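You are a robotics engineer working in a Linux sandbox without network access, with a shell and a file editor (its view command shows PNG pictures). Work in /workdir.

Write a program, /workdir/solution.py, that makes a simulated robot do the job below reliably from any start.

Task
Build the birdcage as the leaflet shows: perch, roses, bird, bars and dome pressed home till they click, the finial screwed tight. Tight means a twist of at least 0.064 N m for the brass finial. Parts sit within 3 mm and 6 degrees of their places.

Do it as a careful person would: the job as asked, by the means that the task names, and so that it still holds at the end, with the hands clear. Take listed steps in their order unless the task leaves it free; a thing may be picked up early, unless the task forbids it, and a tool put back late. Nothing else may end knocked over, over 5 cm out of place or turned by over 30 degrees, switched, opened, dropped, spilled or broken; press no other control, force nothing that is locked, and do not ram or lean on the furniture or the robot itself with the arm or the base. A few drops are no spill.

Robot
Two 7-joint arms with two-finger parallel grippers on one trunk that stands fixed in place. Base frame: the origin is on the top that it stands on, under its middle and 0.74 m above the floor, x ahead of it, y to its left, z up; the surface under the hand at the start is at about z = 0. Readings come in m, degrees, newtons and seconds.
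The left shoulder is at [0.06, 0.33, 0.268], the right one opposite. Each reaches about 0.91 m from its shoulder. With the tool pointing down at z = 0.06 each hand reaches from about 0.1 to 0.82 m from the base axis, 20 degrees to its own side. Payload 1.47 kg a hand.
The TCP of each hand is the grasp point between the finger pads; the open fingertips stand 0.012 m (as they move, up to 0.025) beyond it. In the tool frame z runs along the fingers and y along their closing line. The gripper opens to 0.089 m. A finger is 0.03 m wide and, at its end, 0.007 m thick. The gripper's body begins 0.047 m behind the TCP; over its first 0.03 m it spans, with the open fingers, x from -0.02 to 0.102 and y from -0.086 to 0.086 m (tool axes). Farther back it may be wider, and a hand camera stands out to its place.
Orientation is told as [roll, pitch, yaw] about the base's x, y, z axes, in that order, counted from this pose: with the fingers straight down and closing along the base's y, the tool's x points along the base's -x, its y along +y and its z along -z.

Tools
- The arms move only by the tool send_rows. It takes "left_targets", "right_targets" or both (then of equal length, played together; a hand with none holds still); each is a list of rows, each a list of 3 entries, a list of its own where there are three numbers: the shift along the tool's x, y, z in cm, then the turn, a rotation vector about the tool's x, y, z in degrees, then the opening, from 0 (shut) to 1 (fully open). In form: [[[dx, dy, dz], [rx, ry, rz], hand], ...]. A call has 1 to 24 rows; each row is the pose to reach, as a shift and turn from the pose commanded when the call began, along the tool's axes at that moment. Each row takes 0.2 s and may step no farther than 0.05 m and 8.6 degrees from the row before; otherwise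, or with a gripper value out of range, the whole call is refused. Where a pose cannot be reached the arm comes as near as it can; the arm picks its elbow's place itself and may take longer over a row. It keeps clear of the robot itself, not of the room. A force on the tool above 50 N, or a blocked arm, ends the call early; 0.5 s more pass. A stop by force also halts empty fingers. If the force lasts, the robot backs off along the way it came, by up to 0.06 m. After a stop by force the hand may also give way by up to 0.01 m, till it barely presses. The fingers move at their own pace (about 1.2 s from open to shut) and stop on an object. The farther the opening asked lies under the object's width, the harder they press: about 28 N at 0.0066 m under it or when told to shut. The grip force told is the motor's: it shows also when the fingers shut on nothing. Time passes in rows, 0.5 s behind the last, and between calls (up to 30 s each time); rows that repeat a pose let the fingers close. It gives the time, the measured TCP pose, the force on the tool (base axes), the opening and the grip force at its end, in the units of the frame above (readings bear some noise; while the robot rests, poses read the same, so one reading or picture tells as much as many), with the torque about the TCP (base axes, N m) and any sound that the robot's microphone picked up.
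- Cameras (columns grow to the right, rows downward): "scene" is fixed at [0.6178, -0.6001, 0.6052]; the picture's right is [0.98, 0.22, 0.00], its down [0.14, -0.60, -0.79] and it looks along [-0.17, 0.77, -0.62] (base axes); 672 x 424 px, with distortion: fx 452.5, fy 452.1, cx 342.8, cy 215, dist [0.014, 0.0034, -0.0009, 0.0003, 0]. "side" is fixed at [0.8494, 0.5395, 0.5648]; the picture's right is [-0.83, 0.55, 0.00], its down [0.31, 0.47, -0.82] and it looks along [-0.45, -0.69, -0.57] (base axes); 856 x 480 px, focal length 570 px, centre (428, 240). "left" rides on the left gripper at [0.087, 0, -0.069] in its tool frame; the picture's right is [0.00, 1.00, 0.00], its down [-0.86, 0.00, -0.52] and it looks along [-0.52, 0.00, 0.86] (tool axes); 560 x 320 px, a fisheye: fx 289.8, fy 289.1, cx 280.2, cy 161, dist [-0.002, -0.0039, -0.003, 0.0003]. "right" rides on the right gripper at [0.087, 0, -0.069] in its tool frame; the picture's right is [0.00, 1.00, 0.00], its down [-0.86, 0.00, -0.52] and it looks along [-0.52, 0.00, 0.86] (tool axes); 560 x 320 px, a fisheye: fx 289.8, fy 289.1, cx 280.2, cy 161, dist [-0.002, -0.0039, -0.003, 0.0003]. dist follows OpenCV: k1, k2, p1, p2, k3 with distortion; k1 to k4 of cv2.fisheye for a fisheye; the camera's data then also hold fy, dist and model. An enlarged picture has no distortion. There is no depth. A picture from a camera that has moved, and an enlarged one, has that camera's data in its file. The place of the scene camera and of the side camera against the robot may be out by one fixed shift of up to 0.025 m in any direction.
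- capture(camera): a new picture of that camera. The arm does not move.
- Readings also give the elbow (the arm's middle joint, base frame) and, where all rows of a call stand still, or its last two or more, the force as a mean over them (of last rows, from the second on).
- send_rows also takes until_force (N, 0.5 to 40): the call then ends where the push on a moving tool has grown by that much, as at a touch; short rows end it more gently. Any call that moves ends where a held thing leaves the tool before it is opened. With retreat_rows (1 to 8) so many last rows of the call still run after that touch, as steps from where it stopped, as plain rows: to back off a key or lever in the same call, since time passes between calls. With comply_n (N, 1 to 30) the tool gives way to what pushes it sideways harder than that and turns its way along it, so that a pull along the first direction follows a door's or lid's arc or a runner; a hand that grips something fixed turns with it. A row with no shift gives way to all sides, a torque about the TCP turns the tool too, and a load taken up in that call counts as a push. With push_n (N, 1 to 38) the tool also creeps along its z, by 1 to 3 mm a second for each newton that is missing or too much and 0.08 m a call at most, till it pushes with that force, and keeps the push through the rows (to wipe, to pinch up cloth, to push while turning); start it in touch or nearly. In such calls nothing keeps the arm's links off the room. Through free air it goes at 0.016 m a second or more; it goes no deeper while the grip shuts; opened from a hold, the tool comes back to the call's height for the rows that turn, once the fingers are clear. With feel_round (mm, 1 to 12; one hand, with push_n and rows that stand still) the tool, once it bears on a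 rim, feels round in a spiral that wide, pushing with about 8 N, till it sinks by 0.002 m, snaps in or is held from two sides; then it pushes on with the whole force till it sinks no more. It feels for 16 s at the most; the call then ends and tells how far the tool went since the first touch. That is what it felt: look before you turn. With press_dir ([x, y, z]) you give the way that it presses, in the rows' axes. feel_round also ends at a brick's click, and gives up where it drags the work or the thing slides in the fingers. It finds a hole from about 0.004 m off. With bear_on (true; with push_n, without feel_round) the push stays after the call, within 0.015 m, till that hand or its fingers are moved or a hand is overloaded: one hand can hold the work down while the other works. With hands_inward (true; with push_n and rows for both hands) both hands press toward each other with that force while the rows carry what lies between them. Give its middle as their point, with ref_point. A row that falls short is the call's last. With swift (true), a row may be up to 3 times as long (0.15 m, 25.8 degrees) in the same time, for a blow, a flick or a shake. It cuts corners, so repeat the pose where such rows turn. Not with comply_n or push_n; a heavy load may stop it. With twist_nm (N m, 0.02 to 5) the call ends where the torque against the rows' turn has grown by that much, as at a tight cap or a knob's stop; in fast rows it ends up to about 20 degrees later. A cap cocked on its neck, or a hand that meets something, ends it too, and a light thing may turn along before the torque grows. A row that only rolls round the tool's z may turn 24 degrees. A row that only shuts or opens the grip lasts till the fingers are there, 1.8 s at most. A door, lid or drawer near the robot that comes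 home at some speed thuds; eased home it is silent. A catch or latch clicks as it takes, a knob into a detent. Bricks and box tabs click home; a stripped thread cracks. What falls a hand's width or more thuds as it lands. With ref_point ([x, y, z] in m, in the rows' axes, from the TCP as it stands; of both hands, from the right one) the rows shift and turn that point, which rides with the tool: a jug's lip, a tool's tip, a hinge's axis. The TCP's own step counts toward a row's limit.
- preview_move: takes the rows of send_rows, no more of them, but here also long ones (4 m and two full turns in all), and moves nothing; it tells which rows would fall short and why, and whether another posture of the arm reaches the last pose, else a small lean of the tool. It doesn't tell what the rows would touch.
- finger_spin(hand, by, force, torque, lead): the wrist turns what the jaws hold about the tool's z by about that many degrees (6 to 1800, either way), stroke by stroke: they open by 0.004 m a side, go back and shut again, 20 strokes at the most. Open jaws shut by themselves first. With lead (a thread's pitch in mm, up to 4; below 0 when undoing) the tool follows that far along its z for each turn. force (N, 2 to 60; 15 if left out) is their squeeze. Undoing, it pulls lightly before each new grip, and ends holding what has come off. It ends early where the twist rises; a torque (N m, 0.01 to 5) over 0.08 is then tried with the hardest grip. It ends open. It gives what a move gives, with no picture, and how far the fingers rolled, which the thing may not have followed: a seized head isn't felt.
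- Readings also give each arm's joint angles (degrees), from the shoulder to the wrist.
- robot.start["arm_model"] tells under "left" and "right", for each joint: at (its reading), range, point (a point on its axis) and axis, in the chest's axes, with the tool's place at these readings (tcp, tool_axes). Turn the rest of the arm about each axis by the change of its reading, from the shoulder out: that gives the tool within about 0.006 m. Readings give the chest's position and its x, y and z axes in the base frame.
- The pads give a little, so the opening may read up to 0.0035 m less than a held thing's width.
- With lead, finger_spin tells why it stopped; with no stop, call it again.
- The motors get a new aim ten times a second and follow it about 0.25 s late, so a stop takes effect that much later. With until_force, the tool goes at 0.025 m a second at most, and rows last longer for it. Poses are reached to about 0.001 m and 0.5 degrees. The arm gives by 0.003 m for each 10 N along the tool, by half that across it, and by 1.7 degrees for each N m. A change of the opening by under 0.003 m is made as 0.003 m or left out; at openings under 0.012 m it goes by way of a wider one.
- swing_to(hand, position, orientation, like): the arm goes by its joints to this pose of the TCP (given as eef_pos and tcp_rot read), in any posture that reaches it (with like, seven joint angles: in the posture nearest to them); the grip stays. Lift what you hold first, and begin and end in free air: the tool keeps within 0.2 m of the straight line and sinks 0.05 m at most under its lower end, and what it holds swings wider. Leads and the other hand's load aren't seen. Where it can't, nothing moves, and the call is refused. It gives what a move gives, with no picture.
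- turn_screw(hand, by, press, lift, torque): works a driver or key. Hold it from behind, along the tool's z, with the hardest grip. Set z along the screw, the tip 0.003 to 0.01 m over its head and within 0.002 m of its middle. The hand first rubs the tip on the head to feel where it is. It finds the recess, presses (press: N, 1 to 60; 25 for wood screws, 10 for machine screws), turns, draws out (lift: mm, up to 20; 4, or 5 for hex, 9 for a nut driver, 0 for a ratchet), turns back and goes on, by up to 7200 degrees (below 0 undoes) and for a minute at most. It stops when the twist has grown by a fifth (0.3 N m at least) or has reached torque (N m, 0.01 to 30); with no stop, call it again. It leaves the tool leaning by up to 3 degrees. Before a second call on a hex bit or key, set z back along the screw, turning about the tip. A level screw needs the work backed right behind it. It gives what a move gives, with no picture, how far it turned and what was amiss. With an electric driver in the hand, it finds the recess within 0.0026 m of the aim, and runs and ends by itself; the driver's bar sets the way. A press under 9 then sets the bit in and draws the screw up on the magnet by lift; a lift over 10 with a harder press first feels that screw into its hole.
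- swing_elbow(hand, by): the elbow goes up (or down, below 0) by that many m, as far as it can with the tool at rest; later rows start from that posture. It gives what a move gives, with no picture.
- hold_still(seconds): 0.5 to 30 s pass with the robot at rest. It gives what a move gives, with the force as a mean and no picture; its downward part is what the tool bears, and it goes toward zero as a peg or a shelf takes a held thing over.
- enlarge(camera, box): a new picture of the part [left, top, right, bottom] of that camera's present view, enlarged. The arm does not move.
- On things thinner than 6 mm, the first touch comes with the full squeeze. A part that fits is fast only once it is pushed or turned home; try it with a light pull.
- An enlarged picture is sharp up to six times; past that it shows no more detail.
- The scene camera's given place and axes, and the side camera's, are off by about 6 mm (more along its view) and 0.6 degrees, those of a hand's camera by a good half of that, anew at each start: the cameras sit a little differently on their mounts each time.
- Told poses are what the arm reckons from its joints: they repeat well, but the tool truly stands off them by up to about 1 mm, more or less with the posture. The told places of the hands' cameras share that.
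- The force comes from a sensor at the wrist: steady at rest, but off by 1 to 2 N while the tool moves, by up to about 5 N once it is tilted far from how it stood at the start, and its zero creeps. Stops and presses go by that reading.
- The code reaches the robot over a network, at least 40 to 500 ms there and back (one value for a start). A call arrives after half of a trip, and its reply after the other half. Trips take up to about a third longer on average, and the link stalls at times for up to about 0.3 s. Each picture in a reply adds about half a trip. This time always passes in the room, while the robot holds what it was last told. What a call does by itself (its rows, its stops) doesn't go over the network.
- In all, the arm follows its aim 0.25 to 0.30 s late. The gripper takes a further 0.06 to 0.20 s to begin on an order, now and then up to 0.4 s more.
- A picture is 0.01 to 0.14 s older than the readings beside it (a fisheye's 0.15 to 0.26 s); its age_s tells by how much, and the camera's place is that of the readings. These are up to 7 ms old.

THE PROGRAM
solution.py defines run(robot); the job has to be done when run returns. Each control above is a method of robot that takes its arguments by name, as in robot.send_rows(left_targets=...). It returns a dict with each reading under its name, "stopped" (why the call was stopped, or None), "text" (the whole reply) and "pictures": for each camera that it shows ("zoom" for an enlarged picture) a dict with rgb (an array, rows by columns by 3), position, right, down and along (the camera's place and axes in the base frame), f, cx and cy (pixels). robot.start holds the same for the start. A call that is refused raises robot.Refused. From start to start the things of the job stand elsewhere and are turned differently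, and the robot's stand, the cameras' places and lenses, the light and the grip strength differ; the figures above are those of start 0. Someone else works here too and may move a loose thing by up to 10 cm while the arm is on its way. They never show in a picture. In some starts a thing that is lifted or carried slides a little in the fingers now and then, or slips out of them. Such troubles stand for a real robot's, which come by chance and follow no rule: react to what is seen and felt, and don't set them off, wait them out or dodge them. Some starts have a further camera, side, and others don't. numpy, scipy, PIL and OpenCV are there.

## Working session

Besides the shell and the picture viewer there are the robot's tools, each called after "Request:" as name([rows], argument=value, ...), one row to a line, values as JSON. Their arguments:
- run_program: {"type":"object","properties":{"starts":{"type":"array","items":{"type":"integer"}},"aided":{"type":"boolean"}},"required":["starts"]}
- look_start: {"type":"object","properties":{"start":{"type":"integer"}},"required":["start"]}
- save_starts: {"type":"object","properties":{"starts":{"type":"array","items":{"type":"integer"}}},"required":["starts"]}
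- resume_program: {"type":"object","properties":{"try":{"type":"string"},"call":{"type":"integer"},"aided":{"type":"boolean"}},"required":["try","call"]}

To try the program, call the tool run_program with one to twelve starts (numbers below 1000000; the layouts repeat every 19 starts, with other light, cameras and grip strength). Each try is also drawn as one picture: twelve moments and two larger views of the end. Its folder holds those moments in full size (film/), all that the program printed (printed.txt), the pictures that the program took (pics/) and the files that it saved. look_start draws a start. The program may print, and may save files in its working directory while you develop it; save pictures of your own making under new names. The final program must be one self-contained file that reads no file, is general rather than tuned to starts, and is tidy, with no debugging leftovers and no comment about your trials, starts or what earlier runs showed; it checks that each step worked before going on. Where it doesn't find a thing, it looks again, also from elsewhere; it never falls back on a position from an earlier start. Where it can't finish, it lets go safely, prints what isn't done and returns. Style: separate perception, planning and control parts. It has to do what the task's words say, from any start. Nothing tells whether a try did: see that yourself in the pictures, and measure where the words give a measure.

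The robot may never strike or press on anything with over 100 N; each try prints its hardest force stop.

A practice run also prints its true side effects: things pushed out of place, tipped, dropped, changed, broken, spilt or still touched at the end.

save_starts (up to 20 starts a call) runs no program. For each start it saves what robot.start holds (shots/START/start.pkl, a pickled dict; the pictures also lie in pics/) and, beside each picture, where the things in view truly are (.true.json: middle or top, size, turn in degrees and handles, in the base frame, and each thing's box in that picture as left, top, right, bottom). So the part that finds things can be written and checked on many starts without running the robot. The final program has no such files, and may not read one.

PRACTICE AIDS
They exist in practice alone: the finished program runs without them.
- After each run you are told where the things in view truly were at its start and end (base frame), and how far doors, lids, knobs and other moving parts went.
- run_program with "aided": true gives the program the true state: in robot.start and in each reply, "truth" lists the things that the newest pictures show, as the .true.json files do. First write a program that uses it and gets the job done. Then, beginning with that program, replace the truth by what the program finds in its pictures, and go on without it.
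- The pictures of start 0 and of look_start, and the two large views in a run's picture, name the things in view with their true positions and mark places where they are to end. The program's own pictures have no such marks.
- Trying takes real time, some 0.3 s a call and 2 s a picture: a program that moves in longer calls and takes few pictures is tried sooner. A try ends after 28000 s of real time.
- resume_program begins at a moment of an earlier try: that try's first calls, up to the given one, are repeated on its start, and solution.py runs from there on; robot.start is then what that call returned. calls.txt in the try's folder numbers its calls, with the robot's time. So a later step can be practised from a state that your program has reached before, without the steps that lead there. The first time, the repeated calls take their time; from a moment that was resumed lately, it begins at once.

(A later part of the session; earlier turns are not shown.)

Request:
run_program(starts=[181,182,183,184,185,186,187,188,189,190,191,192])

```text
start 181: the program ran to its end; ended at 1578 s after 954 calls; force stops 0; side effects: none; picture: runs/057_start181/film.png
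truly, at the start (base frame, m): green cage ring middle [0.475, -0.205, 0.024], turned 90.0 degrees; turned perch middle [0.553, 0.018, 0.019], turned 179.0 degrees; china bluebird middle [0.48, -0.068, 0.021], turned 78.0 degrees; mauve paper rose middle [0.541, 0.213, 0.022], turned -84.0 degrees; mauve paper rose middle [0.55, 0.114, 0.022], turned 125.0 degrees; cage bar middle [0.345, -0.125, 0.076], turned 90.0 degrees; cage bar middle [0.345, -0.17, 0.076], turned 90.0 degrees; cage bar middle [0.345, -0.215, 0.076], turned 90.0 degrees; cage bar middle [0.345, -0.26, 0.076], turned 90.0 degrees; cage bar middle [0.345, 0.125, 0.076], turned 90.0 degrees; cage bar middle [0.345, 0.17, 0.076], turned 90.0 degrees; cage bar middle [0.345, 0.215, 0.076], turned 90.0 degrees; cage bar middle [0.345, 0.26, 0.076], turned 90.0 degrees; wire dome middle [0.46, 0.205, 0.05], turned 90.0 degrees; brass finial middle [0.544, 0.379, 0.014], turned -155.0 degrees; green cage plinth middle [0.38, 0.0, 0.02], turned 90.0 degrees
truly, at the end (base frame, m): green cage ring middle [0.382, 0.001, 0.133], turned -48.0 degrees; turned perch middle [0.383, 0.001, 0.043], turned -83.0 degrees; china bluebird middle [0.383, 0.004, 0.079], turned 89.0 degrees; mauve paper rose middle [0.402, -0.02, 0.03], turned -129.0 degrees; mauve paper rose middle [0.405, 0.021, 0.03], turned -177.0 degrees; cage bar middle [0.4, -0.048, 0.077], turned 174.0 degrees; cage bar middle [0.43, -0.021, 0.077], turned -21.0 degrees; cage bar middle [0.366, 0.05, 0.077], turned -108.0 degrees; cage bar middle [0.336, 0.024, 0.077], turned 53.0 degrees; cage bar middle [0.36, -0.045, 0.077], turned 177.0 degrees; cage bar middle [0.405, 0.048, 0.077], turned -79.0 degrees; cage bar middle [0.432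, 0.019, 0.077], turned -31.0 degrees; cage bar middle [0.334, -0.016, 0.077], turned 69.0 degrees; wire dome middle [0.382, 0.001, 0.169], turned 131.0 degrees; brass finial middle [0.382, 0.001, 0.213], turned -83.0 degrees
The birdcage is built.

start 182: the program ran to its end; ended at 1954 s after 1150 calls; force stops 0; side effects: none; picture: runs/057_start182/film.png
truly, at the start (base frame, m): green cage ring middle [0.475, -0.205, 0.024], turned 90.0 degrees; turned perch middle [0.264, -0.098, 0.008], turned -8.0 degrees; china bluebird middle [0.541, 0.19, 0.021], turned 91.0 degrees; mauve paper rose middle [0.553, 0.056, 0.022], turned -163.0 degrees; mauve paper rose middle [0.385, 0.098, 0.022], turned -106.0 degrees; cage bar middle [0.345, -0.125, 0.076], turned 90.0 degrees; cage bar middle [0.345, -0.17, 0.076], turned 90.0 degrees; cage bar middle [0.345, -0.215, 0.076], turned 90.0 degrees; cage bar middle [0.345, -0.26, 0.076], turned 90.0 degrees; cage bar middle [0.345, 0.125, 0.076], turned 90.0 degrees; cage bar middle [0.345, 0.17, 0.076], turned 90.0 degrees; cage bar middle [0.345, 0.215, 0.076], turned 90.0 degrees; cage bar middle [0.345, 0.26, 0.076], turned 90.0 degrees; wire dome middle [0.46, 0.205, 0.05], turned 90.0 degrees; brass finial middle [0.547, 0.259, 0.025], turned 11.0 degrees; green cage plinth middle [0.38, 0.0, 0.02], turned 90.0 degrees
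truly, at the end (base frame, m): green cage ring middle [0.379, -0.003, 0.133], turned -138.0 degrees; turned perch middle [0.379, -0.003, 0.043], turned 54.0 degrees; china bluebird middle [0.379, 0.0, 0.079], turned 87.0 degrees; mauve paper rose middle [0.399, -0.025, 0.03], turned 149.0 degrees; mauve paper rose middle [0.401, 0.017, 0.03], turned 164.0 degrees; cage bar middle [0.361, 0.046, 0.077], turned -73.0 degrees; cage bar middle [0.428, 0.015, 0.077], turned -29.0 degrees; cage bar middle [0.357, -0.05, 0.077], turned -141.0 degrees; cage bar middle [0.397, -0.052, 0.077], turned -61.0 degrees; cage bar middle [0.33, -0.021, 0.077], turned 144.0 degrees; cage bar middle [0.332, 0.019, 0.077], turned 101.0 degrees; cage bar middle [0.401, 0.044, 0.077], turned 33.0 degrees; cage bar middle [0.426, -0.025, 0.077], turned 147.0 degrees; wire dome middle [0.379, -0.003, 0.169], turned -48.0 degrees; brass finial middle [0.379, -0.003, 0.213], turned 93.0 degrees
The fingers did not close on the rose.
The left arm was stopped: stopped (left hand): the arm was blocked (upper arm on something outside); the commanded pose is now the measured one.
The left hand was stopped: stopped in row 4 (left hand): the held thing left the tool; the commanded pose is now the measured one.
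The bird slipped out of the fingers.
The birdcage is built.

start 183: the program ran to its end; ended at 1951 s after 993 calls; force stops 0; side effects: none; picture: runs/057_start183/film.png
truly, at the start (base frame, m): green cage ring middle [0.475, -0.205, 0.024], turned 90.0 degrees; turned perch middle [0.483, 0.007, 0.019], turned -128.0 degrees; china bluebird middle [0.463, -0.101, 0.021], turned -5.0 degrees; mauve paper rose middle [0.564, -0.019, 0.022], turned -160.0 degrees; mauve paper rose middle [0.56, 0.148, 0.022], turned 54.0 degrees; cage bar middle [0.345, -0.125, 0.076], turned 90.0 degrees; cage bar middle [0.345, -0.17, 0.076], turned 90.0 degrees; cage bar middle [0.345, -0.215, 0.076], turned 90.0 degrees; cage bar middle [0.345, -0.26, 0.076], turned 90.0 degrees; cage bar middle [0.345, 0.125, 0.076], turned 90.0 degrees; cage bar middle [0.345, 0.17, 0.076], turned 90.0 degrees; cage bar middle [0.345, 0.215, 0.076], turned 90.0 degrees; cage bar middle [0.345, 0.26, 0.076], turned 90.0 degrees; wire dome middle [0.46, 0.205, 0.05], turned 90.0 degrees; brass finial middle [0.311, 0.275, 0.025], turned -111.0 degrees; green cage plinth middle [0.38, 0.0, 0.02], turned 90.0 degrees
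truly, at the end (base frame, m): green cage ring middle [0.381, -0.002, 0.133], turned -138.0 degrees; turned perch middle [0.381, -0.002, 0.043], turned 168.0 degrees; china bluebird middle [0.381, 0.001, 0.079], turned 88.0 degrees; mauve paper rose middle [0.402, 0.019, 0.03], turned -115.0 degrees; mauve paper rose middle [0.399, -0.024, 0.03], turned 8.0 degrees; cage bar middle [0.428, -0.024, 0.077], turned -76.0 degrees; cage bar middle [0.363, 0.047, 0.077], turned 117.0 degrees; cage bar middle [0.43, 0.016, 0.077], turned 133.0 degrees; cage bar middle [0.403, 0.045, 0.077], turned 9.0 degrees; cage bar middle [0.359, -0.049, 0.077], turned 101.0 degrees; cage bar middle [0.334, 0.02, 0.077], turned -1.0 degrees; cage bar middle [0.332, -0.02, 0.077], turned 103.0 degrees; cage bar middle [0.399, -0.051, 0.077], turned 100.0 degrees; wire dome middle [0.381, -0.002, 0.169], turned 133.0 degrees; brass finial middle [0.381, -0.002, 0.213], turned 38.0 degrees
The finial is not where it was seen.
The birdcage is built.

start 184: the program ran to its end; ended at 1730 s after 1088 calls; force stops 0; side effects: none; picture: runs/057_start184/film.png
truly, at the start (base frame, m): green cage ring middle [0.475, -0.205, 0.024], turned 90.0 degrees; turned perch middle [0.409, -0.09, 0.019], turned 162.0 degrees; china bluebird middle [0.547, -0.03, 0.021], turned -13.0 degrees; mauve paper rose middle [0.472, -0.106, 0.022], turned -126.0 degrees; mauve paper rose middle [0.299, 0.181, 0.022], turned -161.0 degrees; cage bar middle [0.345, -0.125, 0.076], turned 90.0 degrees; cage bar middle [0.345, -0.17, 0.076], turned 90.0 degrees; cage bar middle [0.345, -0.215, 0.076], turned 90.0 degrees; cage bar middle [0.345, -0.26, 0.076], turned 90.0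 degrees; cage bar middle [0.345, 0.125, 0.076], turned 90.0 degrees; cage bar middle [0.345, 0.17, 0.076], turned 90.0 degrees; cage bar middle [0.345, 0.215, 0.076], turned 90.0 degrees; cage bar middle [0.345, 0.26, 0.076], turned 90.0 degrees; wire dome middle [0.43, 0.203, 0.05], turned -61.0 degrees; brass finial middle [0.266, 0.291, 0.014], turned -179.0 degrees; green cage plinth middle [0.38, 0.0, 0.02], turned 90.0 degrees
truly, at the end (base frame, m): green cage ring middle [0.383, 0.0, 0.133], turned -46.0 degrees; turned perch middle [0.383, 0.0, 0.043], turned -156.0 degrees; china bluebird middle [0.383, 0.003, 0.079], turned 90.0 degrees; mauve paper rose middle [0.403, -0.022, 0.03], turned 108.0 degrees; mauve paper rose middle [0.403, 0.022, 0.03], turned -103.0 degrees; cage bar middle [0.431, -0.02, 0.077], turned -104.0 degrees; cage bar middle [0.403, -0.048, 0.077], turned 122.0 degrees; cage bar middle [0.335, -0.02, 0.077], turned -129.0 degrees; cage bar middle [0.363, -0.048, 0.077], turned -89.0 degrees; cage bar middle [0.402, 0.048, 0.077], turned 72.0 degrees; cage bar middle [0.431, 0.02, 0.077], turned 32.0 degrees; cage bar middle [0.334, 0.02, 0.077], turned -106.0 degrees; cage bar middle [0.363, 0.048, 0.077], turned 13.0 degrees; wire dome middle [0.383, 0.0, 0.169], turned 89.0 degrees; brass finial middle [0.383, 0.0, 0.213], turned 1.0 degrees
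The rose did not find its seat.
The bird did not find its seat.
The birdcage is built.

start 185: the program ran to its end; ended at 1721 s after 1081 calls; force stops 0; side effects: none; picture: runs/057_start185/film.png
truly, at the start (base frame, m): green cage ring middle [0.475, -0.205, 0.024], turned 90.0 degrees; turned perch middle [0.314, -0.105, 0.019], turned 82.0 degrees; china bluebird middle [0.532, -0.05, 0.022], turned 122.0 degrees; mauve paper rose middle [0.565, 0.195, 0.022], turned 89.0 degrees; mauve paper rose middle [0.562, 0.131, 0.022], turned 153.0 degrees; cage bar middle [0.345, -0.125, 0.076], turned 90.0 degrees; cage bar middle [0.345, -0.17, 0.076], turned 90.0 degrees; cage bar middle [0.345, -0.215, 0.076], turned 90.0 degrees; cage bar middle [0.345, -0.26, 0.076], turned 90.0 degrees; cage bar middle [0.345, 0.125, 0.076], turned 90.0 degrees; cage bar middle [0.345, 0.17, 0.076], turned 90.0 degrees; cage bar middle [0.345, 0.215, 0.076], turned 90.0 degrees; cage bar middle [0.345, 0.26, 0.076], turned 90.0 degrees; wire dome middle [0.46, 0.205, 0.05], turned 90.0 degrees; brass finial middle [0.421, 0.312, 0.025], turned 34.0 degrees; green cage plinth middle [0.38, 0.0, 0.02], turned 90.0 degrees
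truly, at the end (base frame, m): green cage ring middle [0.381, 0.001, 0.133], turned 170.0 degrees; turned perch middle [0.381, 0.001, 0.043], turned 118.0 degrees; china bluebird middle [0.381, 0.004, 0.079], turned 81.0 degrees; mauve paper rose middle [0.404, 0.018, 0.03], turned 132.0 degrees; mauve paper rose middle [0.397, -0.023, 0.03], turned 95.0 degrees; cage bar middle [0.425, -0.026, 0.077], turned -87.0 degrees; cage bar middle [0.393, -0.049, 0.077], turned -131.0 degrees; cage bar middle [0.337, 0.029, 0.077], turned 34.0 degrees; cage bar middle [0.353, -0.043, 0.077], turned -102.0 degrees; cage bar middle [0.369, 0.052, 0.077], turned -124.0 degrees; cage bar middle [0.432, 0.013, 0.077], turned 35.0 degrees; cage bar middle [0.408, 0.046, 0.077], turned 153.0 degrees; cage bar middle [0.33, -0.01, 0.077], turned -87.0 degrees; wire dome middle [0.381, 0.001, 0.169], turned 79.0 degrees; brass finial middle [0.381, 0.001, 0.213], turned 129.0 degrees
The bar did not find its seat.
The dome did not find its seat.
The birdcage is built.

start 186: the program ran to its end; ended at 1826 s after 991 calls; force stops 0; side effects: none; picture: runs/057_start186/film.png
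truly, at the start (base frame, m): green cage ring middle [0.475, -0.205, 0.024], turned 90.0 degrees; turned perch middle [0.459, -0.091, 0.019], turned 167.0 degrees; china bluebird middle [0.554, 0.179, 0.021], turned 135.0 degrees; mauve paper rose middle [0.525, 0.054, 0.026], turned 90.0 degrees; mauve paper rose middle [0.558, -0.097, 0.022], turned 169.0 degrees; cage bar middle [0.345, -0.125, 0.076], turned 90.0 degrees; cage bar middle [0.345, -0.17, 0.076], turned 90.0 degrees; cage bar middle [0.345, -0.215, 0.076], turned 90.0 degrees; cage bar middle [0.345, -0.26, 0.076], turned 90.0 degrees; cage bar middle [0.345, 0.125, 0.076], turned 90.0 degrees; cage bar middle [0.345, 0.17, 0.076], turned 90.0 degrees; cage bar middle [0.345, 0.215, 0.076], turned 90.0 degrees; cage bar middle [0.345, 0.26, 0.076], turned 90.0 degrees; wire dome middle [0.46, 0.205, 0.05], turned 90.0 degrees; brass finial middle [0.267, 0.273, 0.014], turned 170.0 degrees; green cage plinth middle [0.38, 0.0, 0.02], turned 90.0 degrees
truly, at the end (base frame, m): green cage ring middle [0.381, 0.0, 0.133], turned 179.0 degrees; turned perch middle [0.381, 0.0, 0.043], turned -69.0 degrees; china bluebird middle [0.381, 0.003, 0.079], turned 88.0 degrees; mauve paper rose middle [0.4, -0.021, 0.03], turned 44.0 degrees; mauve paper rose middle [0.402, 0.022, 0.03], turned -130.0 degrees; cage bar middle [0.429, -0.02, 0.077], turned 137.0 degrees; cage bar middle [0.401, -0.048, 0.077], turned 46.0 degrees; cage bar middle [0.361, 0.048, 0.077], turned -153.0 degrees; cage bar middle [0.333, 0.02, 0.077], turned -150.0 degrees; cage bar middle [0.333, -0.02, 0.077], turned -92.0 degrees; cage bar middle [0.401, 0.048, 0.077], turned -31.0 degrees; cage bar middle [0.429, 0.02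, 0.077], turned -105.0 degrees; cage bar middle [0.361, -0.048, 0.077], turned -119.0 degrees; wire dome middle [0.381, 0.0, 0.169], turned -135.0 degrees; brass finial middle [0.381, 0.0, 0.213], turned -8.0 degrees
The bar slipped out of the fingers.
The birdcage is built.

start 187: the program ran to its end; ended at 1578 s after 928 calls; force stops 0; side effects: none; picture: runs/057_start187/film.png
truly, at the start (base frame, m): green cage ring middle [0.475, -0.105, 0.024], turned 90.0 degrees; turned perch middle [0.494, -0.006, 0.019], turned -92.0 degrees; china bluebird middle [0.524, 0.044, 0.021], turned 152.0 degrees; mauve paper rose middle [0.559, 0.295, 0.022], turned -168.0 degrees; mauve paper rose middle [0.387, 0.198, 0.022], turned -104.0 degrees; cage bar middle [0.345, -0.025, 0.076], turned 90.0 degrees; cage bar middle [0.345, -0.07, 0.076], turned 90.0 degrees; cage bar middle [0.345, -0.115, 0.076], turned 90.0 degrees; cage bar middle [0.345, -0.16, 0.076], turned 90.0 degrees; cage bar middle [0.345, 0.225, 0.076], turned 90.0 degrees; cage bar middle [0.345, 0.27, 0.076], turned 90.0 degrees; cage bar middle [0.345, 0.315, 0.076], turned 90.0 degrees; cage bar middle [0.345, 0.36, 0.076], turned 90.0 degrees; wire dome middle [0.46, 0.305, 0.05], turned 90.0 degrees; brass finial middle [0.462, 0.476, 0.014], turned -26.0 degrees; green cage plinth middle [0.38, 0.1, 0.02], turned 90.0 degrees
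truly, at the end (base frame, m): green cage ring middle [0.38, 0.099, 0.133], turned 178.0 degrees; turned perch middle [0.38, 0.099, 0.043], turned -132.0 degrees; china bluebird middle [0.38, 0.102, 0.079], turned 90.0 degrees; mauve paper rose middle [0.4, 0.077, 0.03], turned 146.0 degrees; mauve paper rose middle [0.4, 0.12, 0.03], turned -30.0 degrees; cage bar middle [0.361, 0.147, 0.077], turned 60.0 degrees; cage bar middle [0.359, 0.051, 0.077], turned 15.0 degrees; cage bar middle [0.428, 0.078, 0.077], turned -111.0 degrees; cage bar middle [0.399, 0.05, 0.077], turned 179.0 degrees; cage bar middle [0.429, 0.118, 0.077], turned -16.0 degrees; cage bar middle [0.332, 0.08, 0.077], turned 70.0 degrees; cage bar middle [0.333, 0.12, 0.077], turned 73.0 degrees; cage bar middle [0.401, 0.146, 0.077], turned 116.0 degrees; wire dome middle [0.38, 0.099, 0.169], turned 178.0 degrees; brass finial middle [0.38, 0.099, 0.213], turned 38.0 degrees; birdcage leaflet middle [0.166, -0.032, 0.133], turned 89.0 degrees
The birdcage is built.

start 188: the program ran to its end; ended at 1825 s after 1079 calls; force stops 0; side effects: none; picture: runs/057_start188/film.png
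truly, at the start (base frame, m): green cage ring middle [0.475, -0.205, 0.024], turned 90.0 degrees; turned perch middle [0.513, 0.001, 0.019], turned 148.0 degrees; china bluebird middle [0.537, -0.046, 0.021], turned -174.0 degrees; mauve paper rose middle [0.525, 0.054, 0.026], turned 90.0 degrees; mauve paper rose middle [0.55, 0.136, 0.022], turned 56.0 degrees; cage bar middle [0.345, -0.125, 0.076], turned 90.0 degrees; cage bar middle [0.345, -0.17, 0.076], turned 90.0 degrees; cage bar middle [0.345, -0.215, 0.076], turned 90.0 degrees; cage bar middle [0.345, -0.26, 0.076], turned 90.0 degrees; cage bar middle [0.345, 0.125, 0.076], turned 90.0 degrees; cage bar middle [0.345, 0.17, 0.076], turned 90.0 degrees; cage bar middle [0.345, 0.215, 0.076], turned 90.0 degrees; cage bar middle [0.345, 0.26, 0.076], turned 90.0 degrees; wire dome middle [0.453, 0.151, 0.05], turned 162.0 degrees; brass finial middle [0.295, 0.275, 0.025], turned 79.0 degrees; green cage plinth middle [0.38, 0.0, 0.02], turned 90.0 degrees
truly, at the end (base frame, m): green cage ring middle [0.379, -0.003, 0.133], turned 135.0 degrees; turned perch middle [0.379, -0.003, 0.043], turned 138.0 degrees; china bluebird middle [0.379, 0.0, 0.079], turned 90.0 degrees; mauve paper rose middle [0.398, -0.024, 0.03], turned 48.0 degrees; mauve paper rose middle [0.399, 0.018, 0.03], turned 165.0 degrees; cage bar middle [0.399, 0.045, 0.077], turned 132.0 degrees; cage bar middle [0.427, 0.017, 0.077], turned -121.0 degrees; cage bar middle [0.331, -0.023, 0.077], turned 103.0 degrees; cage bar middle [0.359, -0.051, 0.077], turned 140.0 degrees; cage bar middle [0.359, 0.045, 0.077], turned -10.0 degrees; cage bar middle [0.399, -0.051, 0.077], turned -43.0 degrees; cage bar middle [0.331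, 0.017, 0.077], turned -12.0 degrees; cage bar middle [0.427, -0.023, 0.077], turned 4.0 degrees; wire dome middle [0.379, -0.003, 0.169], turned 45.0 degrees; brass finial middle [0.379, -0.003, 0.213], turned -163.0 degrees
The perch is not to be made out in the fingers.
The rose slipped out of the fingers.
The birdcage is built.

start 189: the program ran to its end; ended at 2235 s after 1108 calls; force stops 0; side effects: none; picture: runs/057_start189/film.png
truly, at the start (base frame, m): green cage ring middle [0.475, -0.205, 0.024], turned 90.0 degrees; turned perch middle [0.525, -0.085, 0.041], turned 90.0 degrees; china bluebird middle [0.484, -0.092, 0.021], turned 80.0 degrees; mauve paper rose middle [0.555, -0.017, 0.022], turned -115.0 degrees; mauve paper rose middle [0.56, 0.142, 0.022], turned -123.0 degrees; cage bar middle [0.345, -0.125, 0.076], turned 90.0 degrees; cage bar middle [0.345, -0.17, 0.076], turned 90.0 degrees; cage bar middle [0.345, -0.215, 0.076], turned 90.0 degrees; cage bar middle [0.345, -0.26, 0.076], turned 90.0 degrees; cage bar middle [0.345, 0.125, 0.076], turned 90.0 degrees; cage bar middle [0.345, 0.17, 0.076], turned 90.0 degrees; cage bar middle [0.345, 0.215, 0.076], turned 90.0 degrees; cage bar middle [0.345, 0.26, 0.076], turned 90.0 degrees; wire dome middle [0.424, 0.169, 0.05], turned -88.0 degrees; brass finial middle [0.532, 0.259, 0.025], turned -168.0 degrees; green cage plinth middle [0.38, 0.0, 0.02], turned 90.0 degrees
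truly, at the end (base frame, m): green cage ring middle [0.38, 0.0, 0.133], turned -94.0 degrees; turned perch middle [0.38, 0.0, 0.043], turned -88.0 degrees; china bluebird middle [0.38, 0.003, 0.079], turned 87.0 degrees; mauve paper rose middle [0.401, 0.021, 0.03], turned -55.0 degrees; mauve paper rose middle [0.4, -0.022, 0.03], turned -172.0 degrees; cage bar middle [0.427, -0.022, 0.077], turned 12.0 degrees; cage bar middle [0.333, 0.022, 0.077], turned 79.0 degrees; cage bar middle [0.398, -0.049, 0.077], turned -46.0 degrees; cage bar middle [0.358, -0.047, 0.077], turned 147.0 degrees; cage bar middle [0.362, 0.049, 0.077], turned -91.0 degrees; cage bar middle [0.402, 0.047, 0.077], turned 16.0 degrees; cage bar middle [0.429, 0.018, 0.077], turned 17.0 degrees; cage bar middle [0.331, -0.018, 0.077], turned 132.0 degrees; wire dome middle [0.38, 0.0, 0.169], turned -4.0 degrees; brass finial middle [0.38, 0.0, 0.213], turned -84.0 degrees
The bar slipped out of the fingers.
The bar slipped out of the fingers.
The bar slipped out of the fingers.
The birdcage is built.

start 190: the program ran to its end; ended at 2348 s after 1237 calls; force stops 0; side effects: none; picture: runs/057_start190/film.png
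truly, at the start (base frame, m): green cage ring middle [0.475, -0.205, 0.024], turned 90.0 degrees; turned perch middle [0.535, -0.073, 0.019], turned 60.0 degrees; china bluebird middle [0.547, 0.015, 0.021], turned 158.0 degrees; mauve paper rose middle [0.404, -0.096, 0.022], turned -78.0 degrees; mauve paper rose middle [0.299, 0.14, 0.022], turned 21.0 degrees; cage bar middle [0.345, -0.125, 0.076], turned 90.0 degrees; cage bar middle [0.345, -0.17, 0.076], turned 90.0 degrees; cage bar middle [0.345, -0.215, 0.076], turned 90.0 degrees; cage bar middle [0.345, -0.26, 0.076], turned 90.0 degrees; cage bar middle [0.345, 0.125, 0.076], turned 90.0 degrees; cage bar middle [0.345, 0.17, 0.076], turned 90.0 degrees; cage bar middle [0.345, 0.215, 0.076], turned 90.0 degrees; cage bar middle [0.345, 0.26, 0.076], turned 90.0 degrees; wire dome middle [0.46, 0.205, 0.05], turned 90.0 degrees; brass finial middle [0.546, 0.258, 0.025], turned 126.0 degrees; green cage plinth middle [0.38, 0.0, 0.02], turned 90.0 degrees
truly, at the end (base frame, m): green cage ring middle [0.38, -0.001, 0.133], turned -44.0 degrees; turned perch middle [0.379, -0.001, 0.043], turned 71.0 degrees; china bluebird middle [0.379, 0.002, 0.079], turned 91.0 degrees; mauve paper rose middle [0.4, -0.022, 0.03], turned 167.0 degrees; mauve paper rose middle [0.399, 0.02, 0.03], turned 72.0 degrees; cage bar middle [0.332, -0.021, 0.077], turned 47.0 degrees; cage bar middle [0.428, -0.02, 0.077], turned -2.0 degrees; cage bar middle [0.36, -0.049, 0.077], turned 70.0 degrees; cage bar middle [0.4, -0.049, 0.077], turned -27.0 degrees; cage bar middle [0.359, 0.047, 0.077], turned -72.0 degrees; cage bar middle [0.427, 0.02, 0.077], turned 79.0 degrees; cage bar middle [0.331, 0.018,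 0.077], turned 135.0 degrees; cage bar middle [0.399, 0.047, 0.077], turned 108.0 degrees; wire dome middle [0.38, -0.001, 0.169], turned -89.0 degrees; brass finial middle [0.38, -0.001, 0.213], turned 132.0 degrees
The fingers did not close on the bird.
The bird slipped out of the fingers.
The bar did not find its seat.
The bar slipped out of the fingers.
The finial slipped out of the fingers.
The birdcage is built.

start 191: the program ran to its end; ended at 2682 s after 1347 calls; force stops 0; side effects: none; picture: runs/057_start191/film.png
truly, at the start (base frame, m): green cage ring middle [0.475, -0.205, 0.024], turned 90.0 degrees; turned perch middle [0.444, -0.12, 0.019], turned -160.0 degrees; china bluebird middle [0.61, -0.075, 0.01], turned 97.0 degrees; mauve paper rose middle [0.478, -0.004, 0.022], turned -131.0 degrees; mauve paper rose middle [0.539, 0.012, 0.022], turned -63.0 degrees; cage bar middle [0.345, -0.125, 0.076], turned 90.0 degrees; cage bar middle [0.345, -0.17, 0.076], turned 90.0 degrees; cage bar middle [0.345, -0.215, 0.076], turned 90.0 degrees; cage bar middle [0.345, -0.26, 0.076], turned 90.0 degrees; cage bar middle [0.345, 0.125, 0.076], turned 90.0 degrees; cage bar middle [0.345, 0.17, 0.076], turned 90.0 degrees; cage bar middle [0.345, 0.215, 0.076], turned 90.0 degrees; cage bar middle [0.345, 0.26, 0.076], turned 90.0 degrees; wire dome middle [0.445, 0.162, 0.05], turned 3.0 degrees; brass finial middle [0.446, 0.342, 0.014], turned 35.0 degrees; green cage plinth middle [0.38, 0.0, 0.02], turned 90.0 degrees
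truly, at the end (base frame, m): green cage ring middle [0.379, -0.001, 0.133], turned -5.0 degrees; turned perch middle [0.38, -0.002, 0.043], turned 50.0 degrees; china bluebird middle [0.38, 0.001, 0.079], turned 87.0 degrees; mauve paper rose middle [0.398, -0.025, 0.03], turned 143.0 degrees; mauve paper rose middle [0.401, 0.018, 0.03], turned -119.0 degrees; cage bar middle [0.396, -0.051, 0.077], turned -130.0 degrees; cage bar middle [0.426, -0.025, 0.077], turned 132.0 degrees; cage bar middle [0.356, -0.048, 0.077], turned 23.0 degrees; cage bar middle [0.333, 0.022, 0.077], turned -62.0 degrees; cage bar middle [0.403, 0.045, 0.077], turned -4.0 degrees; cage bar middle [0.429, 0.014, 0.077], turned -67.0 degrees; cage bar middle [0.364, 0.048, 0.077], turned -80.0 degrees; cage bar middle [0.33, -0.018, 0.077], turned -109.0 degrees; wire dome middle [0.379, -0.001, 0.169], turned 175.0 degrees; brass finial middle [0.379, -0.001, 0.213], turned -138.0 degrees
The rose slipped out of the fingers.
The rose slipped out of the fingers.
The rose is not where it was seen.
The ring is not to be made out in the fingers.
The ring slipped out of the fingers.
The dome slipped out of the fingers.
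The birdcage is built.

start 192: the program ran to its end; ended at 2101 s after 1370 calls; force stops 0; side effects: none; picture: runs/057_start192/film.png
truly, at the start (base frame, m): green cage ring middle [0.475, -0.205, 0.024], turned 90.0 degrees; turned perch middle [0.531, -0.114, 0.019], turned 160.0 degrees; china bluebird middle [0.553, -0.008, 0.021], turned -157.0 degrees; mauve paper rose middle [0.563, 0.181, 0.022], turned -148.0 degrees; mauve paper rose middle [0.525, 0.116, 0.026], turned 90.0 degrees; cage bar middle [0.345, -0.125, 0.076], turned 90.0 degrees; cage bar middle [0.345, -0.17, 0.076], turned 90.0 degrees; cage bar middle [0.345, -0.215, 0.076], turned 90.0 degrees; cage bar middle [0.345, -0.26, 0.076], turned 90.0 degrees; cage bar middle [0.345, 0.125, 0.076], turned 90.0 degrees; cage bar middle [0.345, 0.17, 0.076], turned 90.0 degrees; cage bar middle [0.345, 0.215, 0.076], turned 90.0 degrees; cage bar middle [0.345, 0.26, 0.076], turned 90.0 degrees; wire dome middle [0.46, 0.205, 0.05], turned 90.0 degrees; brass finial middle [0.464, 0.351, 0.014], turned -95.0 degrees; green cage plinth middle [0.38, 0.0, 0.02], turned 90.0 degrees
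truly, at the end (base frame, m): green cage ring middle [0.381, -0.001, 0.133], turned 87.0 degrees; turned perch middle [0.381, -0.001, 0.043], turned 138.0 degrees; china bluebird middle [0.381, 0.001, 0.079], turned 82.0 degrees; mauve paper rose middle [0.4, -0.023, 0.03], turned 160.0 degrees; mauve paper rose middle [0.402, 0.019, 0.03], turned 169.0 degrees; cage bar middle [0.333, 0.02, 0.077], turned 75.0 degrees; cage bar middle [0.429, 0.017, 0.077], turned 87.0 degrees; cage bar middle [0.399, -0.05, 0.077], turned -139.0 degrees; cage bar middle [0.332, -0.019, 0.077], turned 43.0 degrees; cage bar middle [0.363, 0.047, 0.077], turned -167.0 degrees; cage bar middle [0.403, 0.046, 0.077], turned 174.0 degrees; cage bar middle [0.428, -0.023, 0.077], turned 148.0 degrees; cage bar middle [0.359, -0.048, 0.077], turned -134.0 degrees; wire dome middle [0.381, -0.001, 0.169], turned -93.0 degrees; brass finial middle [0.381, -0.001, 0.213], turned -102.0 degrees
The right hand met something on its way in.
The right hand met something on its way in.
The bar slipped out of the fingers.
The bar slipped out of the fingers.
The bar is not where it was seen.
The ring did not go home.
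The ring did not go home.
The dome slipped out of the fingers.
The birdcage is built.
```

View /workdir/runs/057_start192/film.png

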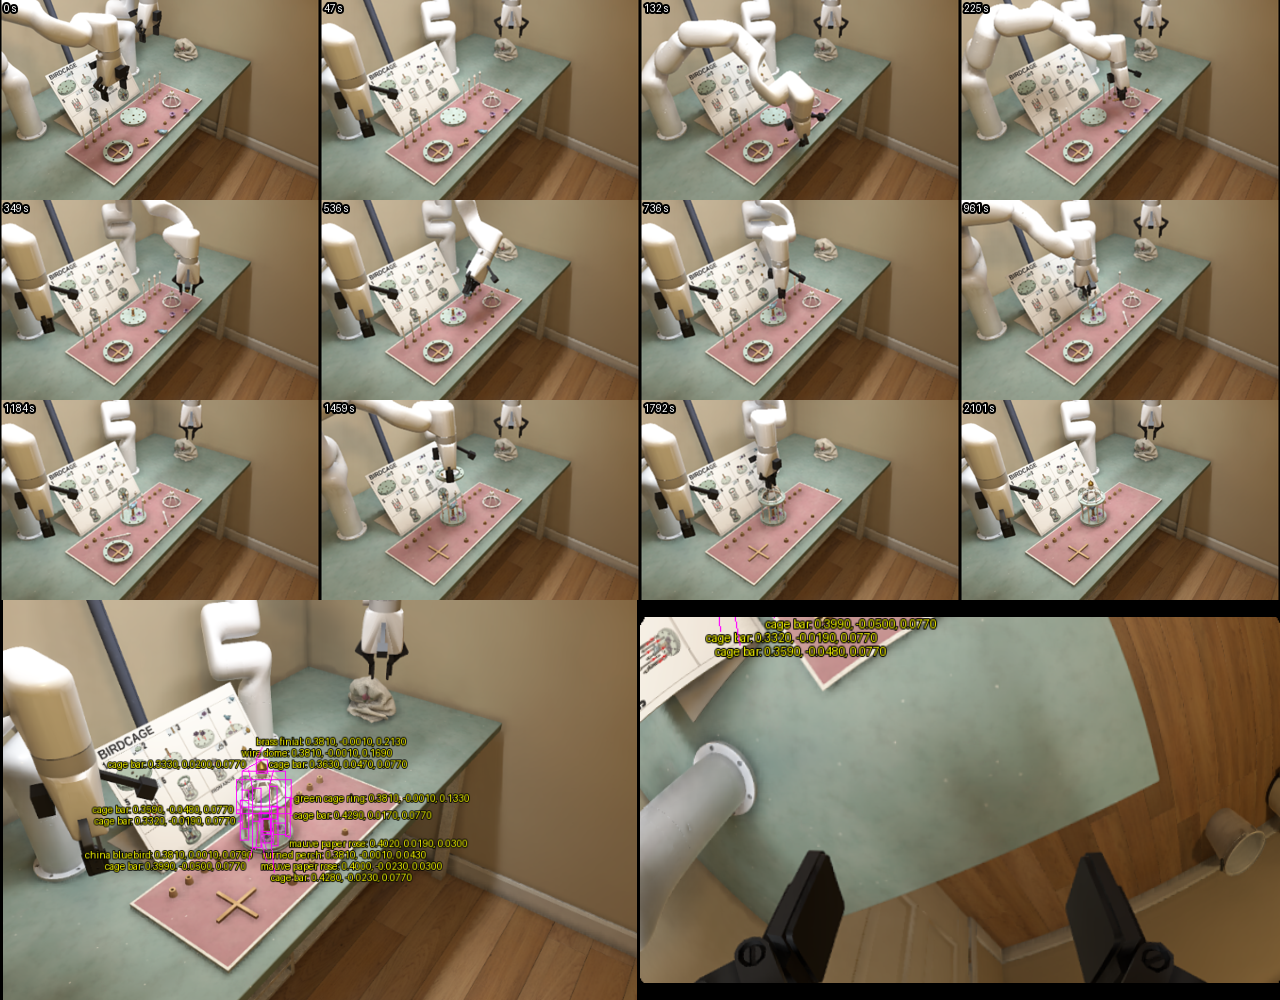

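View /workdir/runs/057_start182/film.png

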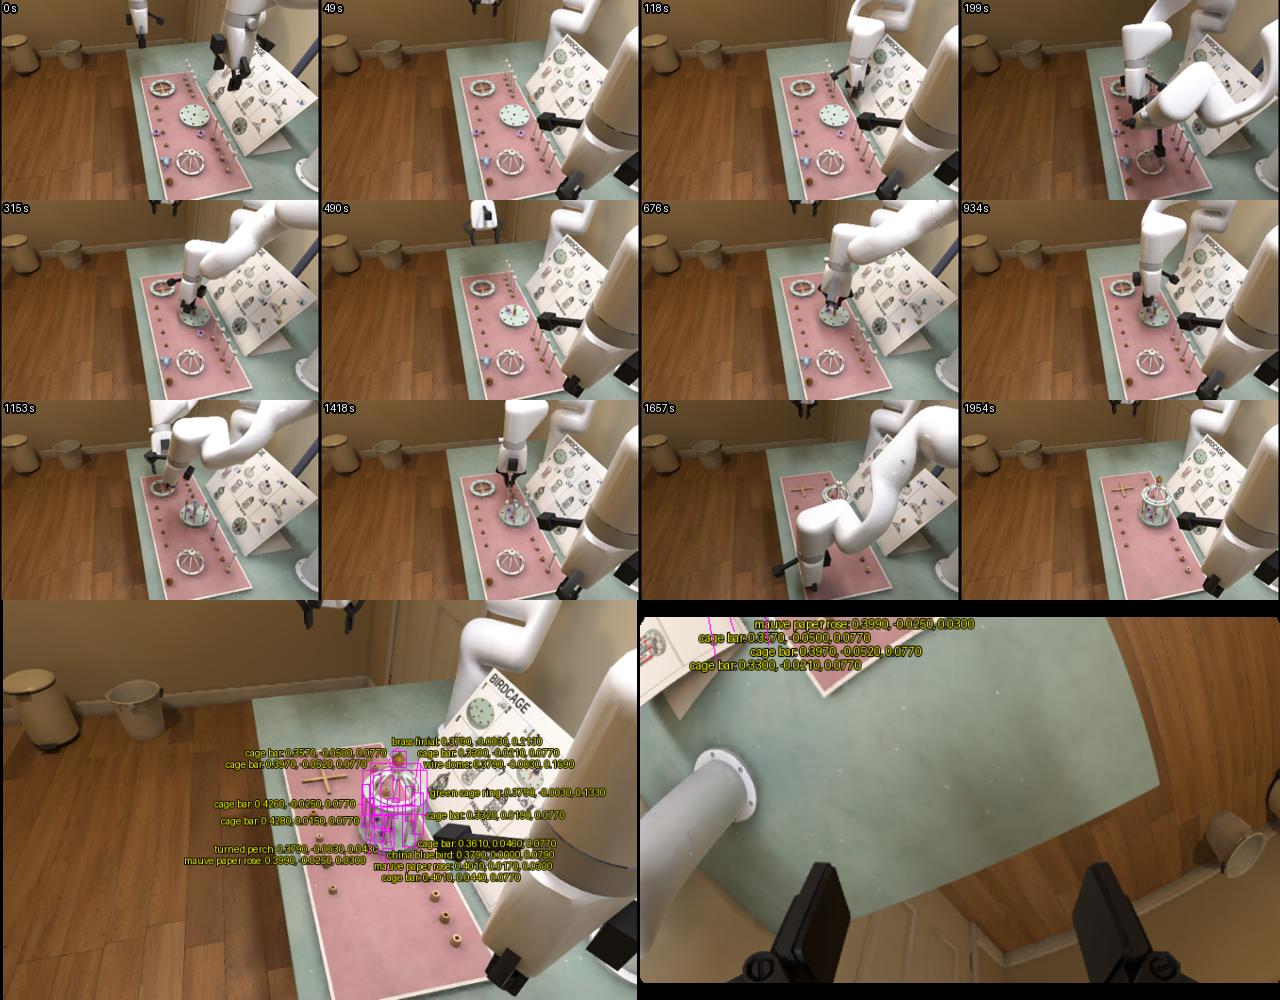

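```bash
cd /workdir && wc -l src/*.py && cat build.py && cat L && ls dev && ls runs/057_start192/film
```

```text
   104 src/a_geometry.py
   183 src/b_shapes.py
   287 src/c_vision.py
   521 src/d_finding.py
   531 src/e_planning.py
   254 src/f_control.py
   469 src/g_job.py
  2349 total
"""build.py final | dev [stop=N] [resume=path] [exp=file]"""
import sys,glob,ast,base64
src=''.join(open(f).read() for f in sorted(glob.glob('/workdir/src/*.py')))
opt=dict(a.split('=') for a in sys.argv[2:])
if sys.argv[1]=='final':
    drop=set()
    for n in ast.walk(ast.parse(src)):
        if isinstance(n,ast.Expr) and isinstance(n.value,ast.Call) and getattr(n.value.func,'id','')=='note': drop|=set(range(n.lineno,n.end_lineno+1))
    src=''.join(l for i,l in enumerate(src.splitlines(True),1) if i not in drop)
else:
    res=base64.b64encode(open(opt['resume'],'rb').read()).decode() if 'resume' in opt else None
    src+=f"\n\nSTOP_AT={opt.get('stop',99)}\nRESUME={res!r}\n"+open('/workdir/dev/wrap.py').read()
    if 'exp' in opt: src+='\n'+open(opt['exp']).read()
compile(src,'solution.py','exec')
open('/workdir/solution.py','w').write(src)
print(len(src.splitlines()),'lines')
#!/bin/bash
# L run [from-call] [to-call] : log without routes and survey lists
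awk -v a=${2:-0} -v b=${3:-99999} '$1+0>=a && $1+0<=b && $0 !~ /^        / && $4!="route" && $0 !~ /changed by as much/' /workdir/runs/$1/log.txt | tr -s ' ' | cut -c1-${W:-170}
cat.py
collect.py
collect2.py
e1.py
e2.py
e3.py
e5.py
ed.py
eyes.pkl
lib.py
off.py
redo.py
refine.py
t1.py
t10.py
t11.py
t12.py
t13.py
t14.py
t15.py
t16.py
t17.py
t18.py
t19.py
t2.py
t20.py
t21.py
t22.py
t23.py
t24.py
t25.py
t26.py
t27.py
t28.py
t29.py
t3.py
t30.py
t31.py
t32.py
t33.py
t34.py
t35.py
t36.py
t37.py
t38.py
t39.py
t4.py
t40.py
t41.py
t42.py
t43.py
t5.py
t50.py
t51.py
t52.py
t53.py
t54.py
t55.py
t56.py
t57.py
t58.py
t59.py
t6.py
t60.py
t61.py
t62.py
t63.py
t64.py
t65.py
t66.py
t7.py
t8.py
t9.py
wrap.py
x1.py
x2.py
x3.py
x3.tpl
x4.py
x5.py
x6.py
00_0s.png
01_47s.png
02_132s.png
03_225s.png
04_349s.png
05_536s.png
06_736s.png
07_961s.png
08_1184s.png
09_1459s.png
10_1792s.png
11_2101s.png
```

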